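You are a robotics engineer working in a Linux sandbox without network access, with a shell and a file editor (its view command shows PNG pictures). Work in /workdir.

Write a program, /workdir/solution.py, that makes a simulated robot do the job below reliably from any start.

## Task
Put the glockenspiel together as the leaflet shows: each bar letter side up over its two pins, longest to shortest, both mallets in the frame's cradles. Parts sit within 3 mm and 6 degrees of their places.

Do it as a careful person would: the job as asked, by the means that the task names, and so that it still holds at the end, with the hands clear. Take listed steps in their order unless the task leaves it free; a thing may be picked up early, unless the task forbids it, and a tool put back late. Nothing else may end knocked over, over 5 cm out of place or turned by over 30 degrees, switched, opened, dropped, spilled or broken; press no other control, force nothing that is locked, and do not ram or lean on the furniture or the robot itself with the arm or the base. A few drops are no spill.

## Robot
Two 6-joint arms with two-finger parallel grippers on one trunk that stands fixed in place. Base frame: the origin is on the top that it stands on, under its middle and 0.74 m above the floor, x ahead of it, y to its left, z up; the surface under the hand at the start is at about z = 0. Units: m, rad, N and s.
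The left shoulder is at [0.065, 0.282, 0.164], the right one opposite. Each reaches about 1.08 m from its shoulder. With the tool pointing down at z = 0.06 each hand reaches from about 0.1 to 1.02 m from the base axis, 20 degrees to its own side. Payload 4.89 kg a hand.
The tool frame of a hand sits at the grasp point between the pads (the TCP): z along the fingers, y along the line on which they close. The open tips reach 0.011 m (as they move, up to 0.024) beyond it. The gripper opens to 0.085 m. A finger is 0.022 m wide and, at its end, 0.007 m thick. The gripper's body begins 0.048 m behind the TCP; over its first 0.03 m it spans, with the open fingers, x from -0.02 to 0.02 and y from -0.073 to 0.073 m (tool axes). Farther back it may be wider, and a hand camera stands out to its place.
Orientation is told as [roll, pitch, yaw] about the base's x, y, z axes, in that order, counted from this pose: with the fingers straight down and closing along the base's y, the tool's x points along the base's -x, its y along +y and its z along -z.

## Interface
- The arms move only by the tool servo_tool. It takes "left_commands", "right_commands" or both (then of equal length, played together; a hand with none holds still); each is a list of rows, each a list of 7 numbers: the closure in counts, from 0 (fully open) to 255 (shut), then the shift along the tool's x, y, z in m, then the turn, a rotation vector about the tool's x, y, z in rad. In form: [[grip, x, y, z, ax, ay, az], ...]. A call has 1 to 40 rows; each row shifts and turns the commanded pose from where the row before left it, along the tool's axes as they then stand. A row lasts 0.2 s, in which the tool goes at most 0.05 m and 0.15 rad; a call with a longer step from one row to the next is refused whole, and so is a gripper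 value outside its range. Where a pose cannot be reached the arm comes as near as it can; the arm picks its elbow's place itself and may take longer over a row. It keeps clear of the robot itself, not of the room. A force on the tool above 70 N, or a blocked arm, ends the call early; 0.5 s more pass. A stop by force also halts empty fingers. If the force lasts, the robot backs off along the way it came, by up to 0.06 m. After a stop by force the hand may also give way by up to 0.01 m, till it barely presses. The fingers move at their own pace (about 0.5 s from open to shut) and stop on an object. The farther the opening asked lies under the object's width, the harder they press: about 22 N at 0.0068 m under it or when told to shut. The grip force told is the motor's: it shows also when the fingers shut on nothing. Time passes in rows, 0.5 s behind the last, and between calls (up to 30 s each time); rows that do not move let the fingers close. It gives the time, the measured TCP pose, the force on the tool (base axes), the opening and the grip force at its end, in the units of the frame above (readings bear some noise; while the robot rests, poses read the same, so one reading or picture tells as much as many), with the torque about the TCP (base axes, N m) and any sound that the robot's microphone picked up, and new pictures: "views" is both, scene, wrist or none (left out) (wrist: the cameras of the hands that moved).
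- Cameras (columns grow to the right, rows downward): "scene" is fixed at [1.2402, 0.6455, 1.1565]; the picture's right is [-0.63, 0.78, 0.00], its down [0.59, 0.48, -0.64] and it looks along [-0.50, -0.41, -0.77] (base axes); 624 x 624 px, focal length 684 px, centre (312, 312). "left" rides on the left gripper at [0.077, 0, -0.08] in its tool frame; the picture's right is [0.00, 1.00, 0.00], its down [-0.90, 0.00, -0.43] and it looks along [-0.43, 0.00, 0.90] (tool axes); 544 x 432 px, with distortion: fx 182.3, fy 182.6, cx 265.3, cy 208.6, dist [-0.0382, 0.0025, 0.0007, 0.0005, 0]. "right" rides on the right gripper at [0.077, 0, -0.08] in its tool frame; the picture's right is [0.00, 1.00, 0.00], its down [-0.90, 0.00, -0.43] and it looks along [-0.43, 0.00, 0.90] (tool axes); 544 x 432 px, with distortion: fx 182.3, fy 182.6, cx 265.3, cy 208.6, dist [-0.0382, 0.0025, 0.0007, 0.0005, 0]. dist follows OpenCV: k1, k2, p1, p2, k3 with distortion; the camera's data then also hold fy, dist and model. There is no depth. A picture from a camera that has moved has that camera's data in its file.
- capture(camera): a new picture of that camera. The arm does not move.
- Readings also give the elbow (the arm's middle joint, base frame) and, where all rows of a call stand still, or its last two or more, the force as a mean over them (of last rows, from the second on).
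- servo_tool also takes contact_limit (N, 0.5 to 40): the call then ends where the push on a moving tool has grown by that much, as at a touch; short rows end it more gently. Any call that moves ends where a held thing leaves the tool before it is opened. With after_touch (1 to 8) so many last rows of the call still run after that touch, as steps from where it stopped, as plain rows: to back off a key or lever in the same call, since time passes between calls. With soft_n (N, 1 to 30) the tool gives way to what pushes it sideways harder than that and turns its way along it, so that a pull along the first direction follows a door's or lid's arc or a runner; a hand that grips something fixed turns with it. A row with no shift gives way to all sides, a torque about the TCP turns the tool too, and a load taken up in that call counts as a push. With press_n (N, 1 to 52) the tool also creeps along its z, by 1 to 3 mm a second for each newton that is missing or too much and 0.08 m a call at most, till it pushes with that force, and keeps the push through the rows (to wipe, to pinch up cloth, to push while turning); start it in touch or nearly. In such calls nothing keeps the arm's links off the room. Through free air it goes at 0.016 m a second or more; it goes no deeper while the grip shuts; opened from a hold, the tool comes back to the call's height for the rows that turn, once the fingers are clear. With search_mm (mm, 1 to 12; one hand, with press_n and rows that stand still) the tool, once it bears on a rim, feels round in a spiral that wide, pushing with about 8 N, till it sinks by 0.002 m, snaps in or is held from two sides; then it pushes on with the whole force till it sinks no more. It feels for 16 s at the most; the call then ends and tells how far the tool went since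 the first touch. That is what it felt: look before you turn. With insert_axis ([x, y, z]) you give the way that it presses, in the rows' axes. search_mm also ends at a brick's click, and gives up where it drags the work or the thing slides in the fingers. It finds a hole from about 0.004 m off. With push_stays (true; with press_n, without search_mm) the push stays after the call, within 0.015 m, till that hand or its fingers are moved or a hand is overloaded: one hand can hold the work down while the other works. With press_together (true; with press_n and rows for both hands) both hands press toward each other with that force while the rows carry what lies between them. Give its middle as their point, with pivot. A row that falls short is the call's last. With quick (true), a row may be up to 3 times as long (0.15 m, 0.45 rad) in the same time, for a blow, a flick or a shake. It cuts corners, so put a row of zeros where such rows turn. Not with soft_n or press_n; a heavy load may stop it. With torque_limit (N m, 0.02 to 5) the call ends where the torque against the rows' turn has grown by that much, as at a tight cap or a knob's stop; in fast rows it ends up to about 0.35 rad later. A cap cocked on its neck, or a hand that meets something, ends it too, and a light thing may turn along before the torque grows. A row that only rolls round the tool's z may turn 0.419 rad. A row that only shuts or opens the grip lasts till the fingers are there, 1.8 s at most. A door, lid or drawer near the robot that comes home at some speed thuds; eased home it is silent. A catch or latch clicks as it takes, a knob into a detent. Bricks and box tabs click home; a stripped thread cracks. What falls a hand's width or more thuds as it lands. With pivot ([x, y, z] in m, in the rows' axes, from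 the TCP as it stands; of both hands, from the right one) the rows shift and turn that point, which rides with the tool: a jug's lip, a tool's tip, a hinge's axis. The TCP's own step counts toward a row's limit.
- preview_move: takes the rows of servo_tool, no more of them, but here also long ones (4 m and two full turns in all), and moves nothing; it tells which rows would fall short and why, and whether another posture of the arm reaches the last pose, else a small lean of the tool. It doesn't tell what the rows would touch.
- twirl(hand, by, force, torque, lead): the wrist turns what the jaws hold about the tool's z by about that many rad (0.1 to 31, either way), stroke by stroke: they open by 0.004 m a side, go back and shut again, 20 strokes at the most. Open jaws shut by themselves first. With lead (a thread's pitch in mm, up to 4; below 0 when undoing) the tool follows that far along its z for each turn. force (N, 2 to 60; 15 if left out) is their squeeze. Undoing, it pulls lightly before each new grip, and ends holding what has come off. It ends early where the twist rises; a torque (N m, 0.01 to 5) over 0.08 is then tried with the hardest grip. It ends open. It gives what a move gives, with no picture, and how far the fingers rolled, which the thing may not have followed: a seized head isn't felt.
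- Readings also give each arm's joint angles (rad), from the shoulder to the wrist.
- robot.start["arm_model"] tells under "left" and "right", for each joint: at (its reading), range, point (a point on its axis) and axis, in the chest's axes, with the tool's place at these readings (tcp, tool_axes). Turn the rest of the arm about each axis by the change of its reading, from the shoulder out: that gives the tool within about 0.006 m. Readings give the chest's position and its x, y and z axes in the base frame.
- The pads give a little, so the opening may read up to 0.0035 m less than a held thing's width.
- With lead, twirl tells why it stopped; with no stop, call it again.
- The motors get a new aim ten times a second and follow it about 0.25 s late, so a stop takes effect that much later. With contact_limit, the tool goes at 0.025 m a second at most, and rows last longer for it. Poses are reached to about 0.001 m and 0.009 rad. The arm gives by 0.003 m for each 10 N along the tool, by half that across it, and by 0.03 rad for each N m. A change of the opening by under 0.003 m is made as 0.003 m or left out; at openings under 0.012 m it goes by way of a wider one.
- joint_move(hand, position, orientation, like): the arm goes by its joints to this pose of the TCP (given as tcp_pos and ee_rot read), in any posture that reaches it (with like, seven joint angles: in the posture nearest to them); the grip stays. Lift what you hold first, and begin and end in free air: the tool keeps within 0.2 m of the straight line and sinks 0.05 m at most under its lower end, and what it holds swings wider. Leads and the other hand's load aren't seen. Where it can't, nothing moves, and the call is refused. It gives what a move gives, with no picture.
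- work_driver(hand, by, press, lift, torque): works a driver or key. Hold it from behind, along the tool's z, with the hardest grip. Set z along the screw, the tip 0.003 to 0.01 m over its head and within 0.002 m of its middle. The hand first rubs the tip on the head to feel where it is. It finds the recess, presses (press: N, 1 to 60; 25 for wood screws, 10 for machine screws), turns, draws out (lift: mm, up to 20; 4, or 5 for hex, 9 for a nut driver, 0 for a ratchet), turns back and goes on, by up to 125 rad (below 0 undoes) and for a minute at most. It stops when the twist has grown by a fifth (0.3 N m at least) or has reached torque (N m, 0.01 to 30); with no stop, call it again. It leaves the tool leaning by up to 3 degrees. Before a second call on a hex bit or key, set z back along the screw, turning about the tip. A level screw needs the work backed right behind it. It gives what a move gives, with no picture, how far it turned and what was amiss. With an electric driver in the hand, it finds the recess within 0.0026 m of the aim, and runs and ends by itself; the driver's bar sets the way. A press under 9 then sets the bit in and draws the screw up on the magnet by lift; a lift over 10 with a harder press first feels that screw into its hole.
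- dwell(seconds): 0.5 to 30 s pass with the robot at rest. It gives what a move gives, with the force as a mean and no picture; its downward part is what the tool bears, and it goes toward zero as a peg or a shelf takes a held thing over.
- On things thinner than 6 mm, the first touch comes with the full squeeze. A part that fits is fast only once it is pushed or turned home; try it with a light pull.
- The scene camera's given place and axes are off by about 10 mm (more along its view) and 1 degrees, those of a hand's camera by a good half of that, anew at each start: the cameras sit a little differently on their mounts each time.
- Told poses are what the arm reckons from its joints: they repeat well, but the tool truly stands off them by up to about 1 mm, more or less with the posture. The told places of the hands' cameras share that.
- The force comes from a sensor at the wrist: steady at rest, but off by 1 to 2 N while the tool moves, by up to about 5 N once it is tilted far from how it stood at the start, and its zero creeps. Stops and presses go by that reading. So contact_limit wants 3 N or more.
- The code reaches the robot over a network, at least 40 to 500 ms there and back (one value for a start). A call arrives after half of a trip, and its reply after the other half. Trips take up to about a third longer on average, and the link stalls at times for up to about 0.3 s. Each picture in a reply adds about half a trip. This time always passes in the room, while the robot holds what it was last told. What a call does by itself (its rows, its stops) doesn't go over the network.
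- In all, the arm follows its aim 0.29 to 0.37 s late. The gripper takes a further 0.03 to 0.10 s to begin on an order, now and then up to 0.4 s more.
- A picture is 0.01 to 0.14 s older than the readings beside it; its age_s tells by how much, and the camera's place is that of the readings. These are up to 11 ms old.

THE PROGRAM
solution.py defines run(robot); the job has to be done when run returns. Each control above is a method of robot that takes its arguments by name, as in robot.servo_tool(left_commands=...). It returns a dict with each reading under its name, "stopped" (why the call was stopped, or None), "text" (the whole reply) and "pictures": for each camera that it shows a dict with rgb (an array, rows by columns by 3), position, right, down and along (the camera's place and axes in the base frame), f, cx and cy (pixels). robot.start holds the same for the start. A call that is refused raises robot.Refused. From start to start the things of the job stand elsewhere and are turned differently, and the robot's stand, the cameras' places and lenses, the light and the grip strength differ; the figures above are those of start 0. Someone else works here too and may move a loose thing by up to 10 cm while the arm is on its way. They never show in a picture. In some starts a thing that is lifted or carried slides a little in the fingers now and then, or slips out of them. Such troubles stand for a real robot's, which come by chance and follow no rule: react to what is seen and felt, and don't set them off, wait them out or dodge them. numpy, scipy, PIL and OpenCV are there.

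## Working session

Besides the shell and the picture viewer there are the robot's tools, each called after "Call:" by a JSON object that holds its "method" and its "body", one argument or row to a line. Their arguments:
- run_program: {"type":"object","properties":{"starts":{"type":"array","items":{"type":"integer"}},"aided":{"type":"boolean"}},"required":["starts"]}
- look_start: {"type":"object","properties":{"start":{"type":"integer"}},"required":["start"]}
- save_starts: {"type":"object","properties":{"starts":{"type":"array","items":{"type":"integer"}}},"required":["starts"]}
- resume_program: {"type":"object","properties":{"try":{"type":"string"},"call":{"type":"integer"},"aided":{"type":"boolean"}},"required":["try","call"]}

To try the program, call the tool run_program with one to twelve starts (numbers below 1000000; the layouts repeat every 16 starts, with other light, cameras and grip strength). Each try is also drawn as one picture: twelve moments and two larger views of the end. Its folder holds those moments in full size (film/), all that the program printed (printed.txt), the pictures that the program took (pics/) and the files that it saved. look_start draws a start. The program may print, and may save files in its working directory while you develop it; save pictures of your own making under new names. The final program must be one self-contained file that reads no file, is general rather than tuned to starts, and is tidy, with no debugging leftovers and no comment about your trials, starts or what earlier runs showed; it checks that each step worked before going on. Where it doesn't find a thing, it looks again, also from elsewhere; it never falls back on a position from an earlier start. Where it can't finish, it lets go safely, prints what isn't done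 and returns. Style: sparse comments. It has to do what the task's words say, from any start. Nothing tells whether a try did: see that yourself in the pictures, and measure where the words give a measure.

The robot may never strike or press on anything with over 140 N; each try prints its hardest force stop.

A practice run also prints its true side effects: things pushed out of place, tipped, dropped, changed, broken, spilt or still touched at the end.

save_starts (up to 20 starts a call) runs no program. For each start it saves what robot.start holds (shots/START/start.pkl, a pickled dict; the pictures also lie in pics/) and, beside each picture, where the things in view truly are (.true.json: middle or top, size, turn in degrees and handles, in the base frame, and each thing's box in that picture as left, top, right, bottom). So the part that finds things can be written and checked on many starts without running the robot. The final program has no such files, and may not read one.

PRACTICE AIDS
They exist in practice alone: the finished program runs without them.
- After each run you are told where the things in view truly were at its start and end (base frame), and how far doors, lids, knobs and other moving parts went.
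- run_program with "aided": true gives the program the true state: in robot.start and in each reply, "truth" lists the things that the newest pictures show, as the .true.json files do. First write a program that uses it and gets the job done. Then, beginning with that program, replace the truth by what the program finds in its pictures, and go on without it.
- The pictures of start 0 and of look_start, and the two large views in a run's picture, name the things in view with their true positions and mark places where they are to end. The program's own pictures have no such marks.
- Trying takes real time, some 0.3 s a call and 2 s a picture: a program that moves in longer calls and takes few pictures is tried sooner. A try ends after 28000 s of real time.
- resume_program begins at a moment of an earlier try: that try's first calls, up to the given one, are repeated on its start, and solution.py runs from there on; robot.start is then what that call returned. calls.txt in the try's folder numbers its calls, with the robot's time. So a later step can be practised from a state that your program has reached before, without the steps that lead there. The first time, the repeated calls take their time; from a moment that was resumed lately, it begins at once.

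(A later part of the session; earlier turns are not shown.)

Call:
{"method": "run_program", "body": {
  "starts": [1,2,3,4,5,6],
  "aided": true
}}

```text
start 1: the program ran to its end; ended at 451 s after 256 calls; force stops 0; side effects: none; picture: runs/006_start1/film.png
truly, at the start (base frame, m): glockenspiel frame middle [0.448, 0.013, 0.031], turned 90.0 degrees; long red tone bar middle [0.455, -0.32, 0.023], turned -178.0 degrees; long orange tone bar middle [0.473, 0.389, 0.023], turned 165.0 degrees; long yellow tone bar middle [0.599, -0.316, 0.023], turned -178.0 degrees; long green tone bar middle [0.612, 0.352, 0.023], turned 165.0 degrees; long teal tone bar middle [0.359, -0.322, 0.023], turned -178.0 degrees; long blue tone bar middle [0.503, -0.318, 0.023], turned -178.0 degrees; long purple tone bar middle [0.519, 0.377, 0.023], turned 165.0 degrees; short red tone bar middle [0.407, -0.321, 0.023], turned -178.0 degrees; short orange tone bar middle [0.38, 0.414, 0.023], turned 165.0 degrees; short yellow tone bar middle [0.647, -0.315, 0.023], turned -178.0 degrees; short green tone bar middle [0.426, 0.402, 0.023], turned 165.0 degrees; short teal tone bar middle [0.566, 0.364, 0.023], turned 165.0 degrees; short blue tone bar middle [0.551, -0.317, 0.023], turned -178.0 degrees; red-headed mallet middle [0.646, 0.006, 0.031], turned 89.0 degrees; red-headed mallet middle [0.609, 0.006, 0.031], turned -91.0 degrees
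truly, at the end (base frame, m): glockenspiel frame middle [0.448, 0.013, 0.031], turned 90.0 degrees; long red tone bar middle [0.41, -0.166, 0.048], turned 90.0 degrees; long orange tone bar middle [0.41, -0.136, 0.048], turned 89.0 degrees; long yellow tone bar middle [0.411, -0.107, 0.048], turned 90.0 degrees; long green tone bar middle [0.41, -0.076, 0.048], turned 89.0 degrees; long teal tone bar middle [0.41, -0.047, 0.048], turned 89.0 degrees; long blue tone bar middle [0.41, -0.018, 0.048], turned 90.0 degrees; long purple tone bar middle [0.412, 0.013, 0.048], turned 90.0 degrees; short red tone bar middle [0.41, 0.043, 0.048], turned 90.0 degrees; short orange tone bar middle [0.412, 0.073, 0.048], turned 90.0 degrees; short yellow tone bar middle [0.412, 0.103, 0.048], turned 90.0 degrees; short green tone bar middle [0.413, 0.133, 0.048], turned 89.0 degrees; short teal tone bar middle [0.412, 0.164, 0.048], turned 89.0 degrees; short blue tone bar middle [0.411, 0.193, 0.048], turned 90.0 degrees; red-headed mallet middle [0.533, 0.013, 0.032], turned 89.0 degrees; red-headed mallet middle [0.502, 0.012, 0.032], turned -91.0 degrees
le': (16, 16), 'other hole': (12, 16)}
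[189]   refit [-0.  -0.3  0.  -0.1 -0.1 -1.4] {'felt': (26, 44), 'pin': (55, 77), 'cradle': (33, 56)}
[195]   examine short teal bar 1.0 [  0.5  -0.3   1.5   1.5 -12.5  -2.8] {'side': (40, 40), 'end': (14, 14), 'hole': (16, 16), 'other hole': (15, 16)}
[195]   home? [  0.5  -0.3   1.5   1.5 -12.5  -2.8]
[195] short blue bar
[197]   examine short blue bar 0.99 [-0.  -0.5 -0.5  0.4 -7.6  1.2] {'side': (35, 36), 'end': (14, 14), 'hole': (16, 16), 'other hole': (16, 16)}
[197]   home? [-144.4  508.4  -25.4   -0.7   -2.5 1613.6]
[204]   held 1.0 [ 0.2 -0.2  0.6 -0.1  6.3  4.5] {'side': (22, 22), 'end': (14, 14), 'hole': (16, 16), 'other hole': (14, 16)}
[204]   refit [ 0.1  0.4  0.  -0.1 -0.3  6.7] {'felt': (10, 20), 'pin': (60, 74), 'cradle': (51, 63)}
[210]   examine short blue bar 1.0 [ 0.3  0.8  0.1 -0.8  0.7  5.2] {'side': (36, 36), 'end': (14, 14), 'hole': (13, 16), 'other hole': (16, 16)}
[210]   home? [ 0.3  0.8  0.1 -0.8  0.7  5.2]
[210] inner mallet
[214]   examine inner mallet 0.52 [ -1.3  -1.5 -11.   -0.   -7.8   2.2] {'head': (8, 26), 'shaft': (99, 125)}
[218]   examine inner mallet 0.95 [ 0.1  0.3  1.7 -0.  -3.  -0.1] {'head': (25, 26), 'shaft': (68, 125)}
[218]   home? [  6.  106.7  -2.   -0.  -16.7  -3.2]
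[224]   held 0.89 [ -0.1  -0.9   0.4   0.  -11.1   1.6] {'head': (11, 13), 'shaft': (21, 28)}
[224]   refit [-0.3 -0.4  0.2 -0.2  0.1  0.5] {'felt': (24, 29), 'pin': (56, 69), 'cradle': (75, 81)}
[226]    STOP stopped in row 10 (right hand): the force on the tool changed by as much as was asked; the commanded pose now lies on the row's line, as far along as the tool got
[226]   touch 0.6
[233]   examine inner mallet 0.97 [ 0.4 -0.3  0.4 -0.  -7.5  0.2] {'head': (25, 26), 'shaft': (78, 124)}
[233]   home? [ 0.4 -0.3  0.4 -0.  -7.5  0.2]
[233] outer mallet
[237]   examine outer mallet 0.35 [ 0.1  1.4  8.3  0.  57.2 -0.6] {'head': (2, 26), 'shaft': (76, 118)}
[241]   examine outer mallet 0.96 [-0.7 -0.4  5.   0.   4.1  0.8] {'head': (26, 26), 'shaft': (63, 123)}
[241]   home? [  -6.1 -113.4   -2.3    0.    -6.1   -8.5]
[247]   held 1.0 [  0.3  -0.7   0.2  -0.  -16.9   6.5] {'head': (13, 13), 'shaft': (17, 28)}
[247]   refit [ 0.3  0.4 -0.1 -0.1 -0.2 -2.2] {'felt': (21, 32), 'pin': (63, 73), 'cradle': (63, 73)}
[255]   examine outer mallet 0.93 [  0.5  -0.1  -1.1   0.  -13.9  -4.3] {'head': (26, 26), 'shaft': (59, 126)}
[255]   home? [  0.5  -0.1  -1.1   0.  -13.9  -4.3]
The glockenspiel is together.
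cpu 44.7

start 2: the program ran to its end; ended at 559 s after 332 calls; force stops 0; side effects: none; picture: runs/006_start2/film.png
truly, at the start (base frame, m): glockenspiel frame middle [0.449, 0.015, 0.031], turned 89.0 degrees; long red tone bar middle [0.456, -0.318, 0.023], turned -179.0 degrees; long orange tone bar middle [0.41, 0.386, 0.023], turned 180.0 degrees; long yellow tone bar middle [0.6, -0.316, 0.023], turned -179.0 degrees; long green tone bar middle [0.554, 0.386, 0.023], turned 180.0 degrees; long teal tone bar middle [0.36, -0.32, 0.023], turned -179.0 degrees; long blue tone bar middle [0.504, -0.318, 0.023], turned -179.0 degrees; long purple tone bar middle [0.458, 0.386, 0.023], turned 180.0 degrees; short red tone bar middle [0.408, -0.319, 0.023], turned -179.0 degrees; short orange tone bar middle [0.314, 0.387, 0.023], turned 180.0 degrees; short yellow tone bar middle [0.648, -0.315, 0.023], turned -179.0 degrees; short green tone bar middle [0.362, 0.387, 0.023], turned 180.0 degrees; short teal tone bar middle [0.506, 0.386, 0.023], turned 180.0 degrees; short blue tone bar middle [0.552, -0.317, 0.023], turned -179.0 degrees; red-headed mallet middle [0.651, 0.045, 0.031], turned 95.0 degrees; red-headed mallet middle [0.614, 0.043, 0.031], turned -85.0 degrees
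truly, at the end (base frame, m): glockenspiel frame middle [0.449, 0.015, 0.031], turned 89.0 degrees; long red tone bar middle [0.41, -0.164, 0.048], turned -90.0 degrees; long orange tone bar middle [0.41, -0.134, 0.048], turned 89.0 degrees; long yellow tone bar middle [0.411, -0.104, 0.048], turned 90.0 degrees; long green tone bar middle [0.412, -0.073, 0.048], turned 89.0 degrees; long teal tone bar middle [0.412, -0.045, 0.048], turned 89.0 degrees; long blue tone bar middle [0.412, -0.014, 0.048], turned 90.0 degrees; long purple tone bar middle [0.398, 0.115, 0.019], turned 1.0 degrees; short red tone bar middle [0.412, 0.045, 0.048], turned 89.0 degrees; short orange tone bar middle [0.413, 0.075, 0.048], turned 89.0 degrees; short yellow tone bar middle [0.414, 0.105, 0.048], turned 89.0 degrees; short green tone bar middle [0.413, 0.136, 0.048], turned 89.0 degrees; short teal tone bar middle [0.414, 0.166, 0.048], turned -91.0 degrees; short blue tone bar middle [0.414, 0.195, 0.048], turned 90.0 degrees; red-headed mallet middle [0.65, 0.046, 0.031], turned 95.0 degrees; red-headed mallet middle [0.502, 0.014, 0.032], turned -90.0 degrees
examine inner mallet 0.97 [   0.2    0.7   -6.    -0.  -124.3    3. ] {'head': (26, 26), 'shaft': (67, 125)}
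[275]   home? [ -28.3  109.1  -13.4    6.  -125.7   97.5]
[281]   held 0.89 [ 0.1 -1.5 -0.3  0.   7.3 21.3] {'head': (11, 13), 'shaft': (25, 41)}
[281]   refit [-1.8 -0.4  0.3 -0.   0.4  3.8] {'felt': (25, 37), 'pin': (47, 61), 'cradle': (62, 80)}
[289]   examine inner mallet 0.96 [-0.2 -0.6  2.2  0.   3.   6.5] {'head': (25, 26), 'shaft': (70, 122)}
[289]   home? [-0.2 -0.6  2.2  0.   3.   6.5]
[289] outer mallet
[293]   examine outer mallet 0.0 [ -3.6  -1.4   1.9   0.  -19.    9. ] {'head': (6, 26), 'shaft': (35, 120)}
[295]   search outer mallet [array([ 0.499, -0.047,  0.028])]
[299]   examine outer mallet 0.0 [-1.  -1.3 -0.7 -0.  36.7 -0.6] {'head': (10, 26), 'shaft': (60, 122)}
[303]   examine outer mallet 0.59 [  1.4  -0.2  -6.1   0.  -30.2  14.8] {'head': (15, 26), 'shaft': (47, 125)}
[307]   examine outer mallet 0.88 [-1.6 -1.3  9.3 -0.  -4.3  8.5] {'head': (23, 26), 'shaft': (62, 120)}
[307]   home? [ -104.8   135.2     1.4    -0.7    -0.7 -1563.3]
[309]    STOP stopped in row 2 (right hand): the force on the tool changed by as much as was asked; the commanded pose now lies on the row's line, as far along as the tool got
[309]   blocked 0.021828916071164967
[314]   examine outer mallet 0.8 [-0.  -0.1 -0.9 -0.  -4.9  0.6] {'head': (20, 26), 'shaft': (65, 123)}
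[314]   home? [ -104.9   135.2     0.6    -4.6    -4.6 -1562.7]
[316]    STOP stopped in row 2 (right hand): the force on the tool changed by as much as was asked; the commanded pose now lies on the row's line, as far along as the tool got
[316]   blocked 0.022807742893791033
[321]   examine outer mallet 0.85 [-0.   0.   0.9 -0.  -3.7 -1. ] {'head': (21, 26), 'shaft': (69, 123)}
[321]   home? [ -104.9   135.3     1.4    -7.5    -7.5 -1563.6]
[323]    STOP stopped in row 2 (right hand): the force on the tool changed by as much as was asked; the commanded pose now lies on the row's line, as far along as the tool got
[323]   blocked 0.021928606603386885
[328]   examine outer mallet 0.85 [ -0.    0.4  -1.7  -0.  -10.9  -0.8] {'head': (21, 26), 'shaft': (70, 125)}
[328]   home? [ -104.5   135.3    -0.3   -16.    -16.1 -1564.4]
[330]    STOP stopped in row 2 (right hand): the force on the tool changed by as much as was asked; the commanded pose now lies on the row's line, as far along as the tool got
[330]   blocked 0.023558205946849514
Not in place: long purple bar, outer mallet.
cpu 42.5

start 3: the program ran to its end; ended at 505 s after 256 calls; force stops 0; side effects: glock leaflet is still touched; picture: runs/006_start3/film.png
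truly, at the start (base frame, m): glockenspiel frame middle [0.449, -0.012, 0.031], turned 90.0 degrees; long red tone bar middle [0.457, -0.355, 0.023], turned -174.0 degrees; long orange tone bar middle [0.397, 0.366, 0.023], turned -176.0 degrees; long yellow tone bar middle [0.6, -0.341, 0.023], turned -174.0 degrees; long green tone bar middle [0.541, 0.376, 0.023], turned -176.0 degrees; long teal tone bar middle [0.361, -0.364, 0.023], turned -174.0 degrees; long blue tone bar middle [0.505, -0.35, 0.023], turned -174.0 degrees; long purple tone bar middle [0.445, 0.369, 0.023], turned -176.0 degrees; short red tone bar middle [0.409, -0.359, 0.023], turned -174.0 degrees; short orange tone bar middle [0.301, 0.36, 0.023], turned -176.0 degrees; short yellow tone bar middle [0.648, -0.336, 0.023], turned -174.0 degrees; short green tone bar middle [0.349, 0.363, 0.023], turned -176.0 degrees; short teal tone bar middle [0.493, 0.373, 0.023], turned -176.0 degrees; short blue tone bar middle [0.552, -0.345, 0.023], turned -174.0 degrees; red-headed mallet middle [0.636, -0.005, 0.031], turned 84.0 degrees; red-headed mallet middle [0.599, -0.001, 0.031], turned -96.0 degrees
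truly, at the end (base frame, m): glockenspiel frame middle [0.449, -0.012, 0.031], turned 90.0 degrees; long red tone bar middle [0.414, -0.192, 0.048], turned 91.0 degrees; long orange tone bar middle [0.413, -0.161, 0.048], turned 90.0 degrees; long yellow tone bar middle [0.414, -0.133, 0.048], turned 90.0 degrees; long green tone bar middle [0.413, -0.103, 0.048], turned 90.0 degrees; long teal tone bar middle [0.413, -0.072, 0.048], turned 90.0 degrees; long blue tone bar middle [0.412, -0.042, 0.048], turned 91.0 degrees; long purple tone bar middle [0.413, -0.012, 0.048], turned 90.0 degrees; short red tone bar middle [0.413, 0.018, 0.048], turned 91.0 degrees; short orange tone bar middle [0.412, 0.048, 0.048], turned 92.0 degrees; short yellow tone bar middle [0.412, 0.078, 0.048], turned 91.0 degrees; short green tone bar middle [0.411, 0.108, 0.048], turned 90.0 degrees; short teal tone bar middle [0.412, 0.137, 0.048], turned 90.0 degrees; short blue tone bar middle [0.411, 0.167, 0.048], turned 91.0 degrees; red-headed mallet middle [0.533, -0.012, 0.032], turned 90.0 degrees; red-headed mallet middle [0.503, -0.011, 0.032], turned -89.0 degrees
 (16, 16), 'other hole': (13, 16)}
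[189]   refit [-0.  -0.4 -0.  -0.2 -0.2 -0.7] {'felt': (22, 44), 'pin': (68, 77), 'cradle': (36, 60)}
[195]   examine short teal bar 0.89 [ -0.4   0.5   1.2   0.  -10.2  -1.2] {'side': (40, 40), 'end': (14, 14), 'hole': (16, 16), 'other hole': (8, 16)}
[195]   home? [ -0.4   0.5   1.2   0.  -10.2  -1.2]
[195] short blue bar
[197]   examine short blue bar 0.98 [ 0.2  0.5  0.1  0.7  5.1 -0.9] {'side': (36, 36), 'end': (11, 14), 'hole': (16, 16), 'other hole': (16, 16)}
[197]   home? [-140.1  513.6  -24.3   -6.2    2.8 1662.4]
[204]   held 1.0 [  0.3  -0.2   0.2  -0.  -10.4  -2.5] {'side': (23, 23), 'end': (14, 14), 'hole': (16, 16), 'other hole': (14, 16)}
[204]   refit [ 0.6  0.1 -0.1  0.   0.1  4. ] {'felt': (9, 22), 'pin': (61, 71), 'cradle': (47, 57)}
[210]   examine short blue bar 1.0 [-0.1  0.3  1.  -1.  -3.3 12.9] {'side': (36, 36), 'end': (14, 14), 'hole': (16, 16), 'other hole': (14, 16)}
[210]   home? [-0.1  0.3  1.  -1.  -3.3 12.9]
[210] inner mallet
[214]   examine inner mallet 0.6 [ -0.7  -0.4 -14.4   0.  -17.1   5. ] {'head': (11, 26), 'shaft': (88, 125)}
[218]   examine inner mallet 0.96 [ 0.1  0.2 -0.3 -0.  -9.8 -0.2] {'head': (26, 26), 'shaft': (65, 123)}
[218]   home? [ -10.    95.8   -3.2   -1.2  -20.7 -111.5]
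[224]   held 0.95 [ -0.5  -0.3   0.3  -0.  -13.7  -0.3] {'head': (13, 13), 'shaft': (13, 26)}
[224]   refit [-0.5 -0.5  0.1 -0.   0.1  1.9] {'felt': (23, 30), 'pin': (54, 66), 'cradle': (66, 81)}
[232]   examine inner mallet 0.97 [-0.1  0.   0.5 -0.   3.4  4.7] {'head': (25, 26), 'shaft': (85, 122)}
[232]   home? [-0.1  0.   0.5 -0.   3.4  4.7]
[232] outer mallet
[236]   examine outer mallet 0.38 [-1.7  1.1  2.4 -0.  -3.2  3.2] {'head': (3, 26), 'shaft': (75, 122)}
[240]   examine outer mallet 1.0 [-0.3 -0.3  2.5  0.   9.4  3.9] {'head': (26, 26), 'shaft': (78, 121)}
[240]   home? [   5.7 -102.3   -1.2   -0.2   -4.  -116.5]
[246]   held 0.96 [ 0.1 -0.7  0.2  0.  -7.8  3. ] {'head': (13, 13), 'shaft': (13, 25)}
[246]   refit [ 0.1  0.1  0.   0.  -0.1 -1.2] {'felt': (22, 29), 'pin': (67, 69), 'cradle': (53, 71)}
[248]    STOP stopped in row 10 (right hand): the force on the tool changed by as much as was asked; the commanded pose now lies on the row's line, as far along as the tool got
[248]   touch 0.4
[255]   examine outer mallet 1.0 [ -0.1   0.4  -1.3  -0.  -14.9  -8.9] {'head': (26, 26), 'shaft': (76, 123)}
[255]   home? [ -0.1   0.4  -1.3  -0.  -14.9  -8.9]
The glockenspiel is together.
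cpu 42.8

start 4: the program ran to its end; ended at 579 s after 318 calls; force stops 0; side effects: none; picture: runs/006_start4/film.png
truly, at the start (base frame, m): glockenspiel frame middle [0.438, 0.115, 0.031], turned 91.0 degrees; long red tone bar middle [0.44, -0.208, 0.023], turned 180.0 degrees; long orange tone bar middle [0.43, 0.52, 0.023], turned 162.0 degrees; long yellow tone bar middle [0.584, -0.208, 0.023], turned 180.0 degrees; long green tone bar middle [0.567, 0.476, 0.023], turned 162.0 degrees; long teal tone bar middle [0.344, -0.208, 0.023], turned 180.0 degrees; long blue tone bar middle [0.488, -0.208, 0.023], turned 180.0 degrees; long purple tone bar middle [0.476, 0.506, 0.023], turned 162.0 degrees; short red tone bar middle [0.392, -0.208, 0.023], turned 180.0 degrees; short orange tone bar middle [0.338, 0.55, 0.023], turned 162.0 degrees; short yellow tone bar middle [0.632, -0.208, 0.023], turned 180.0 degrees; short green tone bar middle [0.384, 0.535, 0.023], turned 162.0 degrees; short teal tone bar middle [0.521, 0.491, 0.023], turned 162.0 degrees; short blue tone bar middle [0.536, -0.208, 0.023], turned 180.0 degrees; red-headed mallet middle [0.63, 0.095, 0.031], turned 89.0 degrees; red-headed mallet middle [0.593, 0.096, 0.031], turned -91.0 degrees
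truly, at the end (base frame, m): glockenspiel frame middle [0.438, 0.115, 0.031], turned 91.0 degrees; long red tone bar middle [0.404, -0.065, 0.048], turned 91.0 degrees; long orange tone bar middle [0.404, -0.035, 0.048], turned 91.0 degrees; long yellow tone bar middle [0.403, -0.005, 0.048], turned 91.0 degrees; long green tone bar middle [0.404, 0.025, 0.048], turned 91.0 degrees; long teal tone bar middle [0.402, 0.054, 0.048], turned 92.0 degrees; long blue tone bar middle [0.403, 0.074, 0.056], turned -174.0 degrees; long purple tone bar middle [0.401, 0.115, 0.048], turned 91.0 degrees; short red tone bar middle [0.402, 0.145, 0.048], turned 91.0 degrees; short orange tone bar middle [0.4, 0.173, 0.048], turned 91.0 degrees; short yellow tone bar middle [0.401, 0.205, 0.048], turned 91.0 degrees; short green tone bar middle [0.4, 0.235, 0.048], turned 92.0 degrees; short teal tone bar middle [0.399, 0.264, 0.048], turned 91.0 degrees; short blue tone bar middle [0.508, -0.144, 0.017], turned 172.0 degrees; red-headed mallet middle [0.523, 0.116, 0.032], turned 91.0 degrees; red-headed mallet middle [0.492, 0.116, 0.032], turned -89.0 degrees
36), 'end': (7, 14), 'hole': (11, 16), 'other hole': (6, 16)}
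[250]   search short blue bar [array([ 0.5  , -0.128,  0.044])]
[253]   examine short blue bar 0.0 [-4.   0.5 -0.1 -0.1 -3.9 72.9] {'side': (12, 36), 'end': (4, 14), 'hole': (7, 16), 'other hole': (4, 16)}
[255]   examine short blue bar 0.6 [ -1.8  -0.8   0.5  -0.6 -31.  -28.2] {'side': (20, 36), 'end': (7, 14), 'hole': (5, 16), 'other hole': (13, 16)}
[257]   search short blue bar []
[259]   search short blue bar []
[261]   search short blue bar [array([ 0.509, -0.141,  0.025])]
[263]   examine short blue bar 0.73 [-0.2 -1.1  0.7 -0.2 42.3 39.9] {'side': (27, 36), 'end': (13, 14), 'hole': (5, 16), 'other hole': (11, 16)}
[266]   search short blue bar []
[268]   search short blue bar []
[270]   search short blue bar []
[270] inner mallet
[274]   examine inner mallet 0.54 [  1.4  -0.1 -12.    0.  -10.9   0.7] {'head': (9, 26), 'shaft': (79, 127)}
[278]   examine inner mallet 0.92 [-0.4  0.1  4.2 -0.  -7.3  5.1] {'head': (26, 26), 'shaft': (53, 123)}
[278]   home? [ 20.5 100.5  -1.   -0.3 -11.6 -31.8]
[284]   held 1.0 [-0.3  0.3  0.2 -0.  -9.7 -7. ] {'head': (13, 13), 'shaft': (23, 34)}
[284]   refit [ 0.3  1.   0.6 -0.3  0.4 -1.5] {'felt': (21, 58), 'pin': (44, 68), 'cradle': (60, 81)}
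[286]    STOP stopped in row 10 (right hand): the force on the tool changed by as much as was asked; the commanded pose now lies on the row's line, as far along as the tool got
[286]   touch 1.2
[293]   examine inner mallet 0.94 [ 0.3 -0.1 -0.1  0.  -2.9  7.1] {'head': (26, 26), 'shaft': (59, 124)}
[293]   home? [ 0.3 -0.1 -0.1  0.  -2.9  7.1]
[293] outer mallet
[297]   examine outer mallet 0.41 [ 1.8  1.2  9.1  0.  25.3  0.4] {'head': (4, 26), 'shaft': (80, 123)}
[301]   examine outer mallet 0.99 [-0.  -0.3  2.   0.   2.8  0.7] {'head': (26, 26), 'shaft': (72, 124)}
[301]   home? [ -22.2 -106.1   -1.7   -0.2  -14.3  -40.9]
[307]   held 0.96 [-0.3  0.3  0.1  0.  -5.8 -9.3] {'head': (13, 13), 'shaft': (19, 36)}
[307]   refit [-0.  -0.   0.5  0.2  0.3 -1.1] {'felt': (17, 42), 'pin': (64, 76), 'cradle': (65, 71)}
[309]    STOP stopped in row 10 (right hand): the force on the tool changed by as much as was asked; the commanded pose now lies on the row's line, as far along as the tool got
[309]   touch 0.5
[316]   examine outer mallet 0.97 [  0.4  -0.1  -0.7   0.  -15.   -2.2] {'head': (26, 26), 'shaft': (66, 124)}
[316]   home? [  0.4  -0.1  -0.7   0.  -15.   -2.2]
Not in place: long blue bar, short blue bar.
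cpu 56.6

start 5: the program ran to its end; ended at 547 s after 257 calls; force stops 0; side effects: none; picture: runs/006_start5/film.png
truly, at the start (base frame, m): glockenspiel frame middle [0.444, 0.023, 0.031], turned 89.0 degrees; long red tone bar middle [0.419, -0.306, 0.023], turned -178.0 degrees; long orange tone bar middle [0.466, 0.41, 0.023], turned 178.0 degrees; long yellow tone bar middle [0.563, -0.302, 0.023], turned -178.0 degrees; long green tone bar middle [0.61, 0.406, 0.023], turned 178.0 degrees; long teal tone bar middle [0.323, -0.309, 0.023], turned -178.0 degrees; long blue tone bar middle [0.467, -0.305, 0.023], turned -178.0 degrees; long purple tone bar middle [0.514, 0.408, 0.023], turned 178.0 degrees; short red tone bar middle [0.371, -0.308, 0.023], turned -178.0 degrees; short orange tone bar middle [0.37, 0.413, 0.023], turned 178.0 degrees; short yellow tone bar middle [0.611, -0.301, 0.023], turned -178.0 degrees; short green tone bar middle [0.418, 0.411, 0.023], turned 178.0 degrees; short teal tone bar middle [0.562, 0.407, 0.023], turned 178.0 degrees; short blue tone bar middle [0.515, -0.303, 0.023], turned -178.0 degrees; red-headed mallet middle [0.652, 0.079, 0.031], turned 97.0 degrees; red-headed mallet middle [0.615, 0.075, 0.031], turned -83.0 degrees
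truly, at the end (base frame, m): glockenspiel frame middle [0.444, 0.023, 0.031], turned 89.0 degrees; long red tone bar middle [0.404, -0.156, 0.048], turned 89.0 degrees; long orange tone bar middle [0.405, -0.126, 0.048], turned 89.0 degrees; long yellow tone bar middle [0.405, -0.096, 0.048], turned 89.0 degrees; long green tone bar middle [0.404, -0.066, 0.048], turned 89.0 degrees; long teal tone bar middle [0.406, -0.036, 0.048], turned 89.0 degrees; long blue tone bar middle [0.406, -0.007, 0.048], turned 89.0 degrees; long purple tone bar middle [0.407, 0.024, 0.048], turned 88.0 degrees; short red tone bar middle [0.407, 0.054, 0.048], turned 89.0 degrees; short orange tone bar middle [0.408, 0.084, 0.048], turned 89.0 degrees; short yellow tone bar middle [0.409, 0.113, 0.048], turned 89.0 degrees; short green tone bar middle [0.409, 0.144, 0.048], turned 89.0 degrees; short teal tone bar middle [0.409, 0.173, 0.048], turned 89.0 degrees; short blue tone bar middle [0.409, 0.203, 0.048], turned 89.0 degrees; red-headed mallet middle [0.529, 0.021, 0.032], turned 89.0 degrees; red-headed mallet middle [0.497, 0.022, 0.032], turned -91.0 degrees
 (14, 14), 'hole': (16, 16), 'other hole': (16, 16)}
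[189]   refit [-0.3 -0.2 -0.1  0.1  0.4 -0.1] {'felt': (32, 45), 'pin': (76, 86), 'cradle': (42, 52)}
[195]   examine short teal bar 1.0 [  0.3  -0.1   1.1  -0.4 -13.4  -4. ] {'side': (40, 40), 'end': (14, 14), 'hole': (13, 16), 'other hole': (16, 16)}
[195]   home? [  0.3  -0.1   1.1  -0.4 -13.4  -4. ]
[195] short blue bar
[197]   examine short blue bar 1.0 [ 0.2  0.  -0.3  0.8 -4.7  0.9] {'side': (36, 36), 'end': (14, 14), 'hole': (16, 16), 'other hole': (16, 16)}
[197]   home? [-116.5  504.5  -24.8   -3.6   -3.7 1622.9]
[204]   held 1.0 [-0.  -0.1  0.2  0.1 -0.   7.6] {'side': (24, 24), 'end': (14, 14), 'hole': (16, 16), 'other hole': (14, 16)}
[204]   refit [ 0.8  0.4 -0.3  0.   0.8  3.6] {'felt': (14, 21), 'pin': (67, 73), 'cradle': (43, 56)}
[210]   examine short blue bar 1.0 [ 0.9  0.5  0.7 -0.8 -6.8  5.9] {'side': (36, 36), 'end': (14, 14), 'hole': (13, 16), 'other hole': (16, 16)}
[210]   home? [ 0.9  0.5  0.7 -0.8 -6.8  5.9]
[210] inner mallet
[215]   examine inner mallet 0.55 [ -2.2  -1.4   3.8  -0.  -33.6   2.4] {'head': (10, 26), 'shaft': (69, 125)}
[219]   examine inner mallet 1.0 [-0.   0.1 -1.4  0.  -8.7 -0.9] {'head': (26, 26), 'shaft': (82, 127)}
[219]   home? [-54.3 116.1  -1.8   0.9 -13.2 136.8]
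[225]   held 0.97 [ 0.1  0.3  0.1  0.  -8.8 -7.9] {'head': (13, 13), 'shaft': (24, 44)}
[225]   refit [-0.3 -0.   0.5 -0.3  0.7 -2.2] {'felt': (25, 28), 'pin': (56, 76), 'cradle': (70, 80)}
[227]    STOP stopped in row 10 (left hand): the force on the tool changed by as much as was asked; the commanded pose now lies on the row's line, as far along as the tool got
[227]   touch 0.6
[234]   examine inner mallet 0.95 [ 0.2 -0.4  0.7  0.   2.9  6.2] {'head': (24, 26), 'shaft': (93, 126)}
[234]   home? [ 0.2 -0.4  0.7  0.   2.9  6.2]
[234] outer mallet
[238]   examine outer mallet 0.38 [  0.3   1.    2.7   0.    6.1 -15.5] {'head': (3, 26), 'shaft': (83, 127)}
[242]   examine outer mallet 0.97 [-0.  -0.1  0.4  0.   4.8  0. ] {'head': (26, 26), 'shaft': (69, 127)}
[242]   home? [  60.3 -121.6   -1.5    0.7  -11.   132.5]
[248]   held 1.0 [ -0.1   0.   -0.4   0.  -12.   -3.1] {'head': (13, 13), 'shaft': (28, 45)}
[248]   refit [-0.1  0.2  0.3  0.3  0.2 -0.8] {'felt': (15, 23), 'pin': (72, 81), 'cradle': (60, 67)}
[256]   examine outer mallet 0.94 [-0.2 -0.3  0.9  0.  -7.8 -1. ] {'head': (26, 26), 'shaft': (60, 125)}
[256]   home? [-0.2 -0.3  0.9  0.  -7.8 -1. ]
The glockenspiel is together.
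cpu 40.1

start 6: the program ran to its end; ended at 476 s after 256 calls; force stops 0; side effects: none; picture: runs/006_start6/film.png
truly, at the start (base frame, m): glockenspiel frame middle [0.458, 0.07, 0.031], turned 88.0 degrees; long red tone bar middle [0.41, -0.263, 0.023], turned -178.0 degrees; long orange tone bar middle [0.407, 0.473, 0.023], turned 162.0 degrees; long yellow tone bar middle [0.554, -0.259, 0.023], turned -178.0 degrees; long green tone bar middle [0.543, 0.427, 0.023], turned 162.0 degrees; long teal tone bar middle [0.314, -0.266, 0.023], turned -178.0 degrees; long blue tone bar middle [0.458, -0.262, 0.023], turned -178.0 degrees; long purple tone bar middle [0.452, 0.457, 0.023], turned 162.0 degrees; short red tone bar middle [0.362, -0.264, 0.023], turned -178.0 degrees; short orange tone bar middle [0.316, 0.503, 0.023], turned 162.0 degrees; short yellow tone bar middle [0.602, -0.258, 0.023], turned -178.0 degrees; short green tone bar middle [0.361, 0.488, 0.023], turned 162.0 degrees; short teal tone bar middle [0.498, 0.442, 0.023], turned 162.0 degrees; short blue tone bar middle [0.506, -0.26, 0.023], turned -178.0 degrees; red-headed mallet middle [0.637, 0.11, 0.031], turned 89.0 degrees; red-headed mallet middle [0.6, 0.11, 0.031], turned -91.0 degrees
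truly, at the end (base frame, m): glockenspiel frame middle [0.458, 0.07, 0.031], turned 88.0 degrees; long red tone bar middle [0.415, -0.109, 0.048], turned 88.0 degrees; long orange tone bar middle [0.416, -0.079, 0.048], turned 89.0 degrees; long yellow tone bar middle [0.417, -0.049, 0.048], turned 88.0 degrees; long green tone bar middle [0.418, -0.019, 0.048], turned 88.0 degrees; long teal tone bar middle [0.418, 0.01, 0.048], turned 89.0 degrees; long blue tone bar middle [0.42, 0.041, 0.048], turned 88.0 degrees; long purple tone bar middle [0.421, 0.07, 0.048], turned 88.0 degrees; short red tone bar middle [0.422, 0.101, 0.048], turned 88.0 degrees; short orange tone bar middle [0.424, 0.131, 0.048], turned 88.0 degrees; short yellow tone bar middle [0.425, 0.16, 0.048], turned 88.0 degrees; short green tone bar middle [0.426, 0.191, 0.048], turned 88.0 degrees; short teal tone bar middle [0.427, 0.22, 0.048], turned 88.0 degrees; short blue tone bar middle [0.428, 0.25, 0.048], turned 88.0 degrees; red-headed mallet middle [0.543, 0.066, 0.032], turned 88.0 degrees; red-headed mallet middle [0.512, 0.068, 0.032], turned -92.0 degrees
ide': (39, 40), 'end': (14, 14), 'hole': (16, 16), 'other hole': (16, 16)}
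[183]   home? [ -63.3 -223.5  -24.3    8.9   -2.8 1284.8]
[189]   held 1.0 [ 0.3 -0.6 -0.3 -0.1  1.6  3.4] {'side': (27, 27), 'end': (14, 14), 'hole': (16, 16), 'other hole': (16, 16)}
[189]   refit [-0.1 -0.1 -0.1 -0.   0.   0.9] {'felt': (27, 42), 'pin': (61, 80), 'cradle': (46, 57)}
[195]   examine short teal bar 1.0 [-0.9  0.1  0.5 -0.6  1.5 -0.9] {'side': (40, 40), 'end': (12, 14), 'hole': (16, 16), 'other hole': (13, 16)}
[195]   home? [-0.9  0.1  0.5 -0.6  1.5 -0.9]
[195] short blue bar
[197]   examine short blue bar 1.0 [ 0.2  0.1  0.3 -0.4 -3.2 -2.8] {'side': (36, 36), 'end': (14, 14), 'hole': (16, 16), 'other hole': (16, 16)}
[197]   home? [ -96.7  508.3  -24.4    3.2   -1.9 1633.4]
[204]   held 1.0 [ 0.4 -0.6  1.1 -0.  -1.1  2.8] {'side': (22, 22), 'end': (12, 14), 'hole': (16, 16), 'other hole': (15, 16)}
[204]   refit [ 0.7 -0.8  0.1 -0.  -0.3  1.4] {'felt': (11, 19), 'pin': (55, 66), 'cradle': (48, 59)}
[210]   examine short blue bar 1.0 [-0.1  0.3  2.   0.4 -3.7 -0.6] {'side': (36, 36), 'end': (13, 14), 'hole': (16, 16), 'other hole': (13, 16)}
[210]   home? [-0.1  0.3  2.   0.4 -3.7 -0.6]
[210] inner mallet
[215]   examine inner mallet 0.62 [  1.7   0.6 -17.1   0.  -18.6  -3.2] {'head': (12, 26), 'shaft': (96, 127)}
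[219]   examine inner mallet 1.0 [  0.1   0.2   0.4  -0.  -19.9  -1.1] {'head': (26, 26), 'shaft': (74, 123)}
[219]   home? [-46.2  85.7  -3.5   0.3 -33.4  22. ]
[225]   held 1.0 [ 0.1 -2.   0.2 -0.  -1.3 12.2] {'head': (13, 13), 'shaft': (17, 22)}
[225]   refit [-1.1  1.  -0.   0.1 -0.3  1.2] {'felt': (22, 29), 'pin': (50, 62), 'cradle': (66, 81)}
[233]   examine inner mallet 0.95 [ 0.1  0.6 -1.3 -0.  -8.2 -2.8] {'head': (24, 26), 'shaft': (96, 123)}
[233]   home? [ 0.1  0.6 -1.3 -0.  -8.2 -2.8]
[233] outer mallet
[237]   examine outer mallet 0.53 [ -2.3  -1.5   5.7  -0.  -25.5 -10.9] {'head': (9, 26), 'shaft': (67, 118)}
[241]   examine outer mallet 1.0 [ -0.2  -0.2   2.1   0.  -24.6  -2.5] {'head': (26, 26), 'shaft': (75, 123)}
[241]   home? [ 45.9 -92.7  -5.1   0.4 -40.5  20.3]
[247]   held 0.98 [-0.1  0.2  0.2  0.  -7.9 -3. ] {'head': (13, 13), 'shaft': (16, 29)}
[247]   refit [ 0.6  0.3  0.1  0.   0.1 -4.4] {'felt': (14, 27), 'pin': (60, 65), 'cradle': (72, 76)}
[255]   examine outer mallet 0.93 [-0.4  0.5  0.2  0.   6.6  1.7] {'head': (25, 26), 'shaft': (64, 123)}
[255]   home? [-0.4  0.5  0.2  0.   6.6  1.7]
The glockenspiel is together.
cpu 54.1
```

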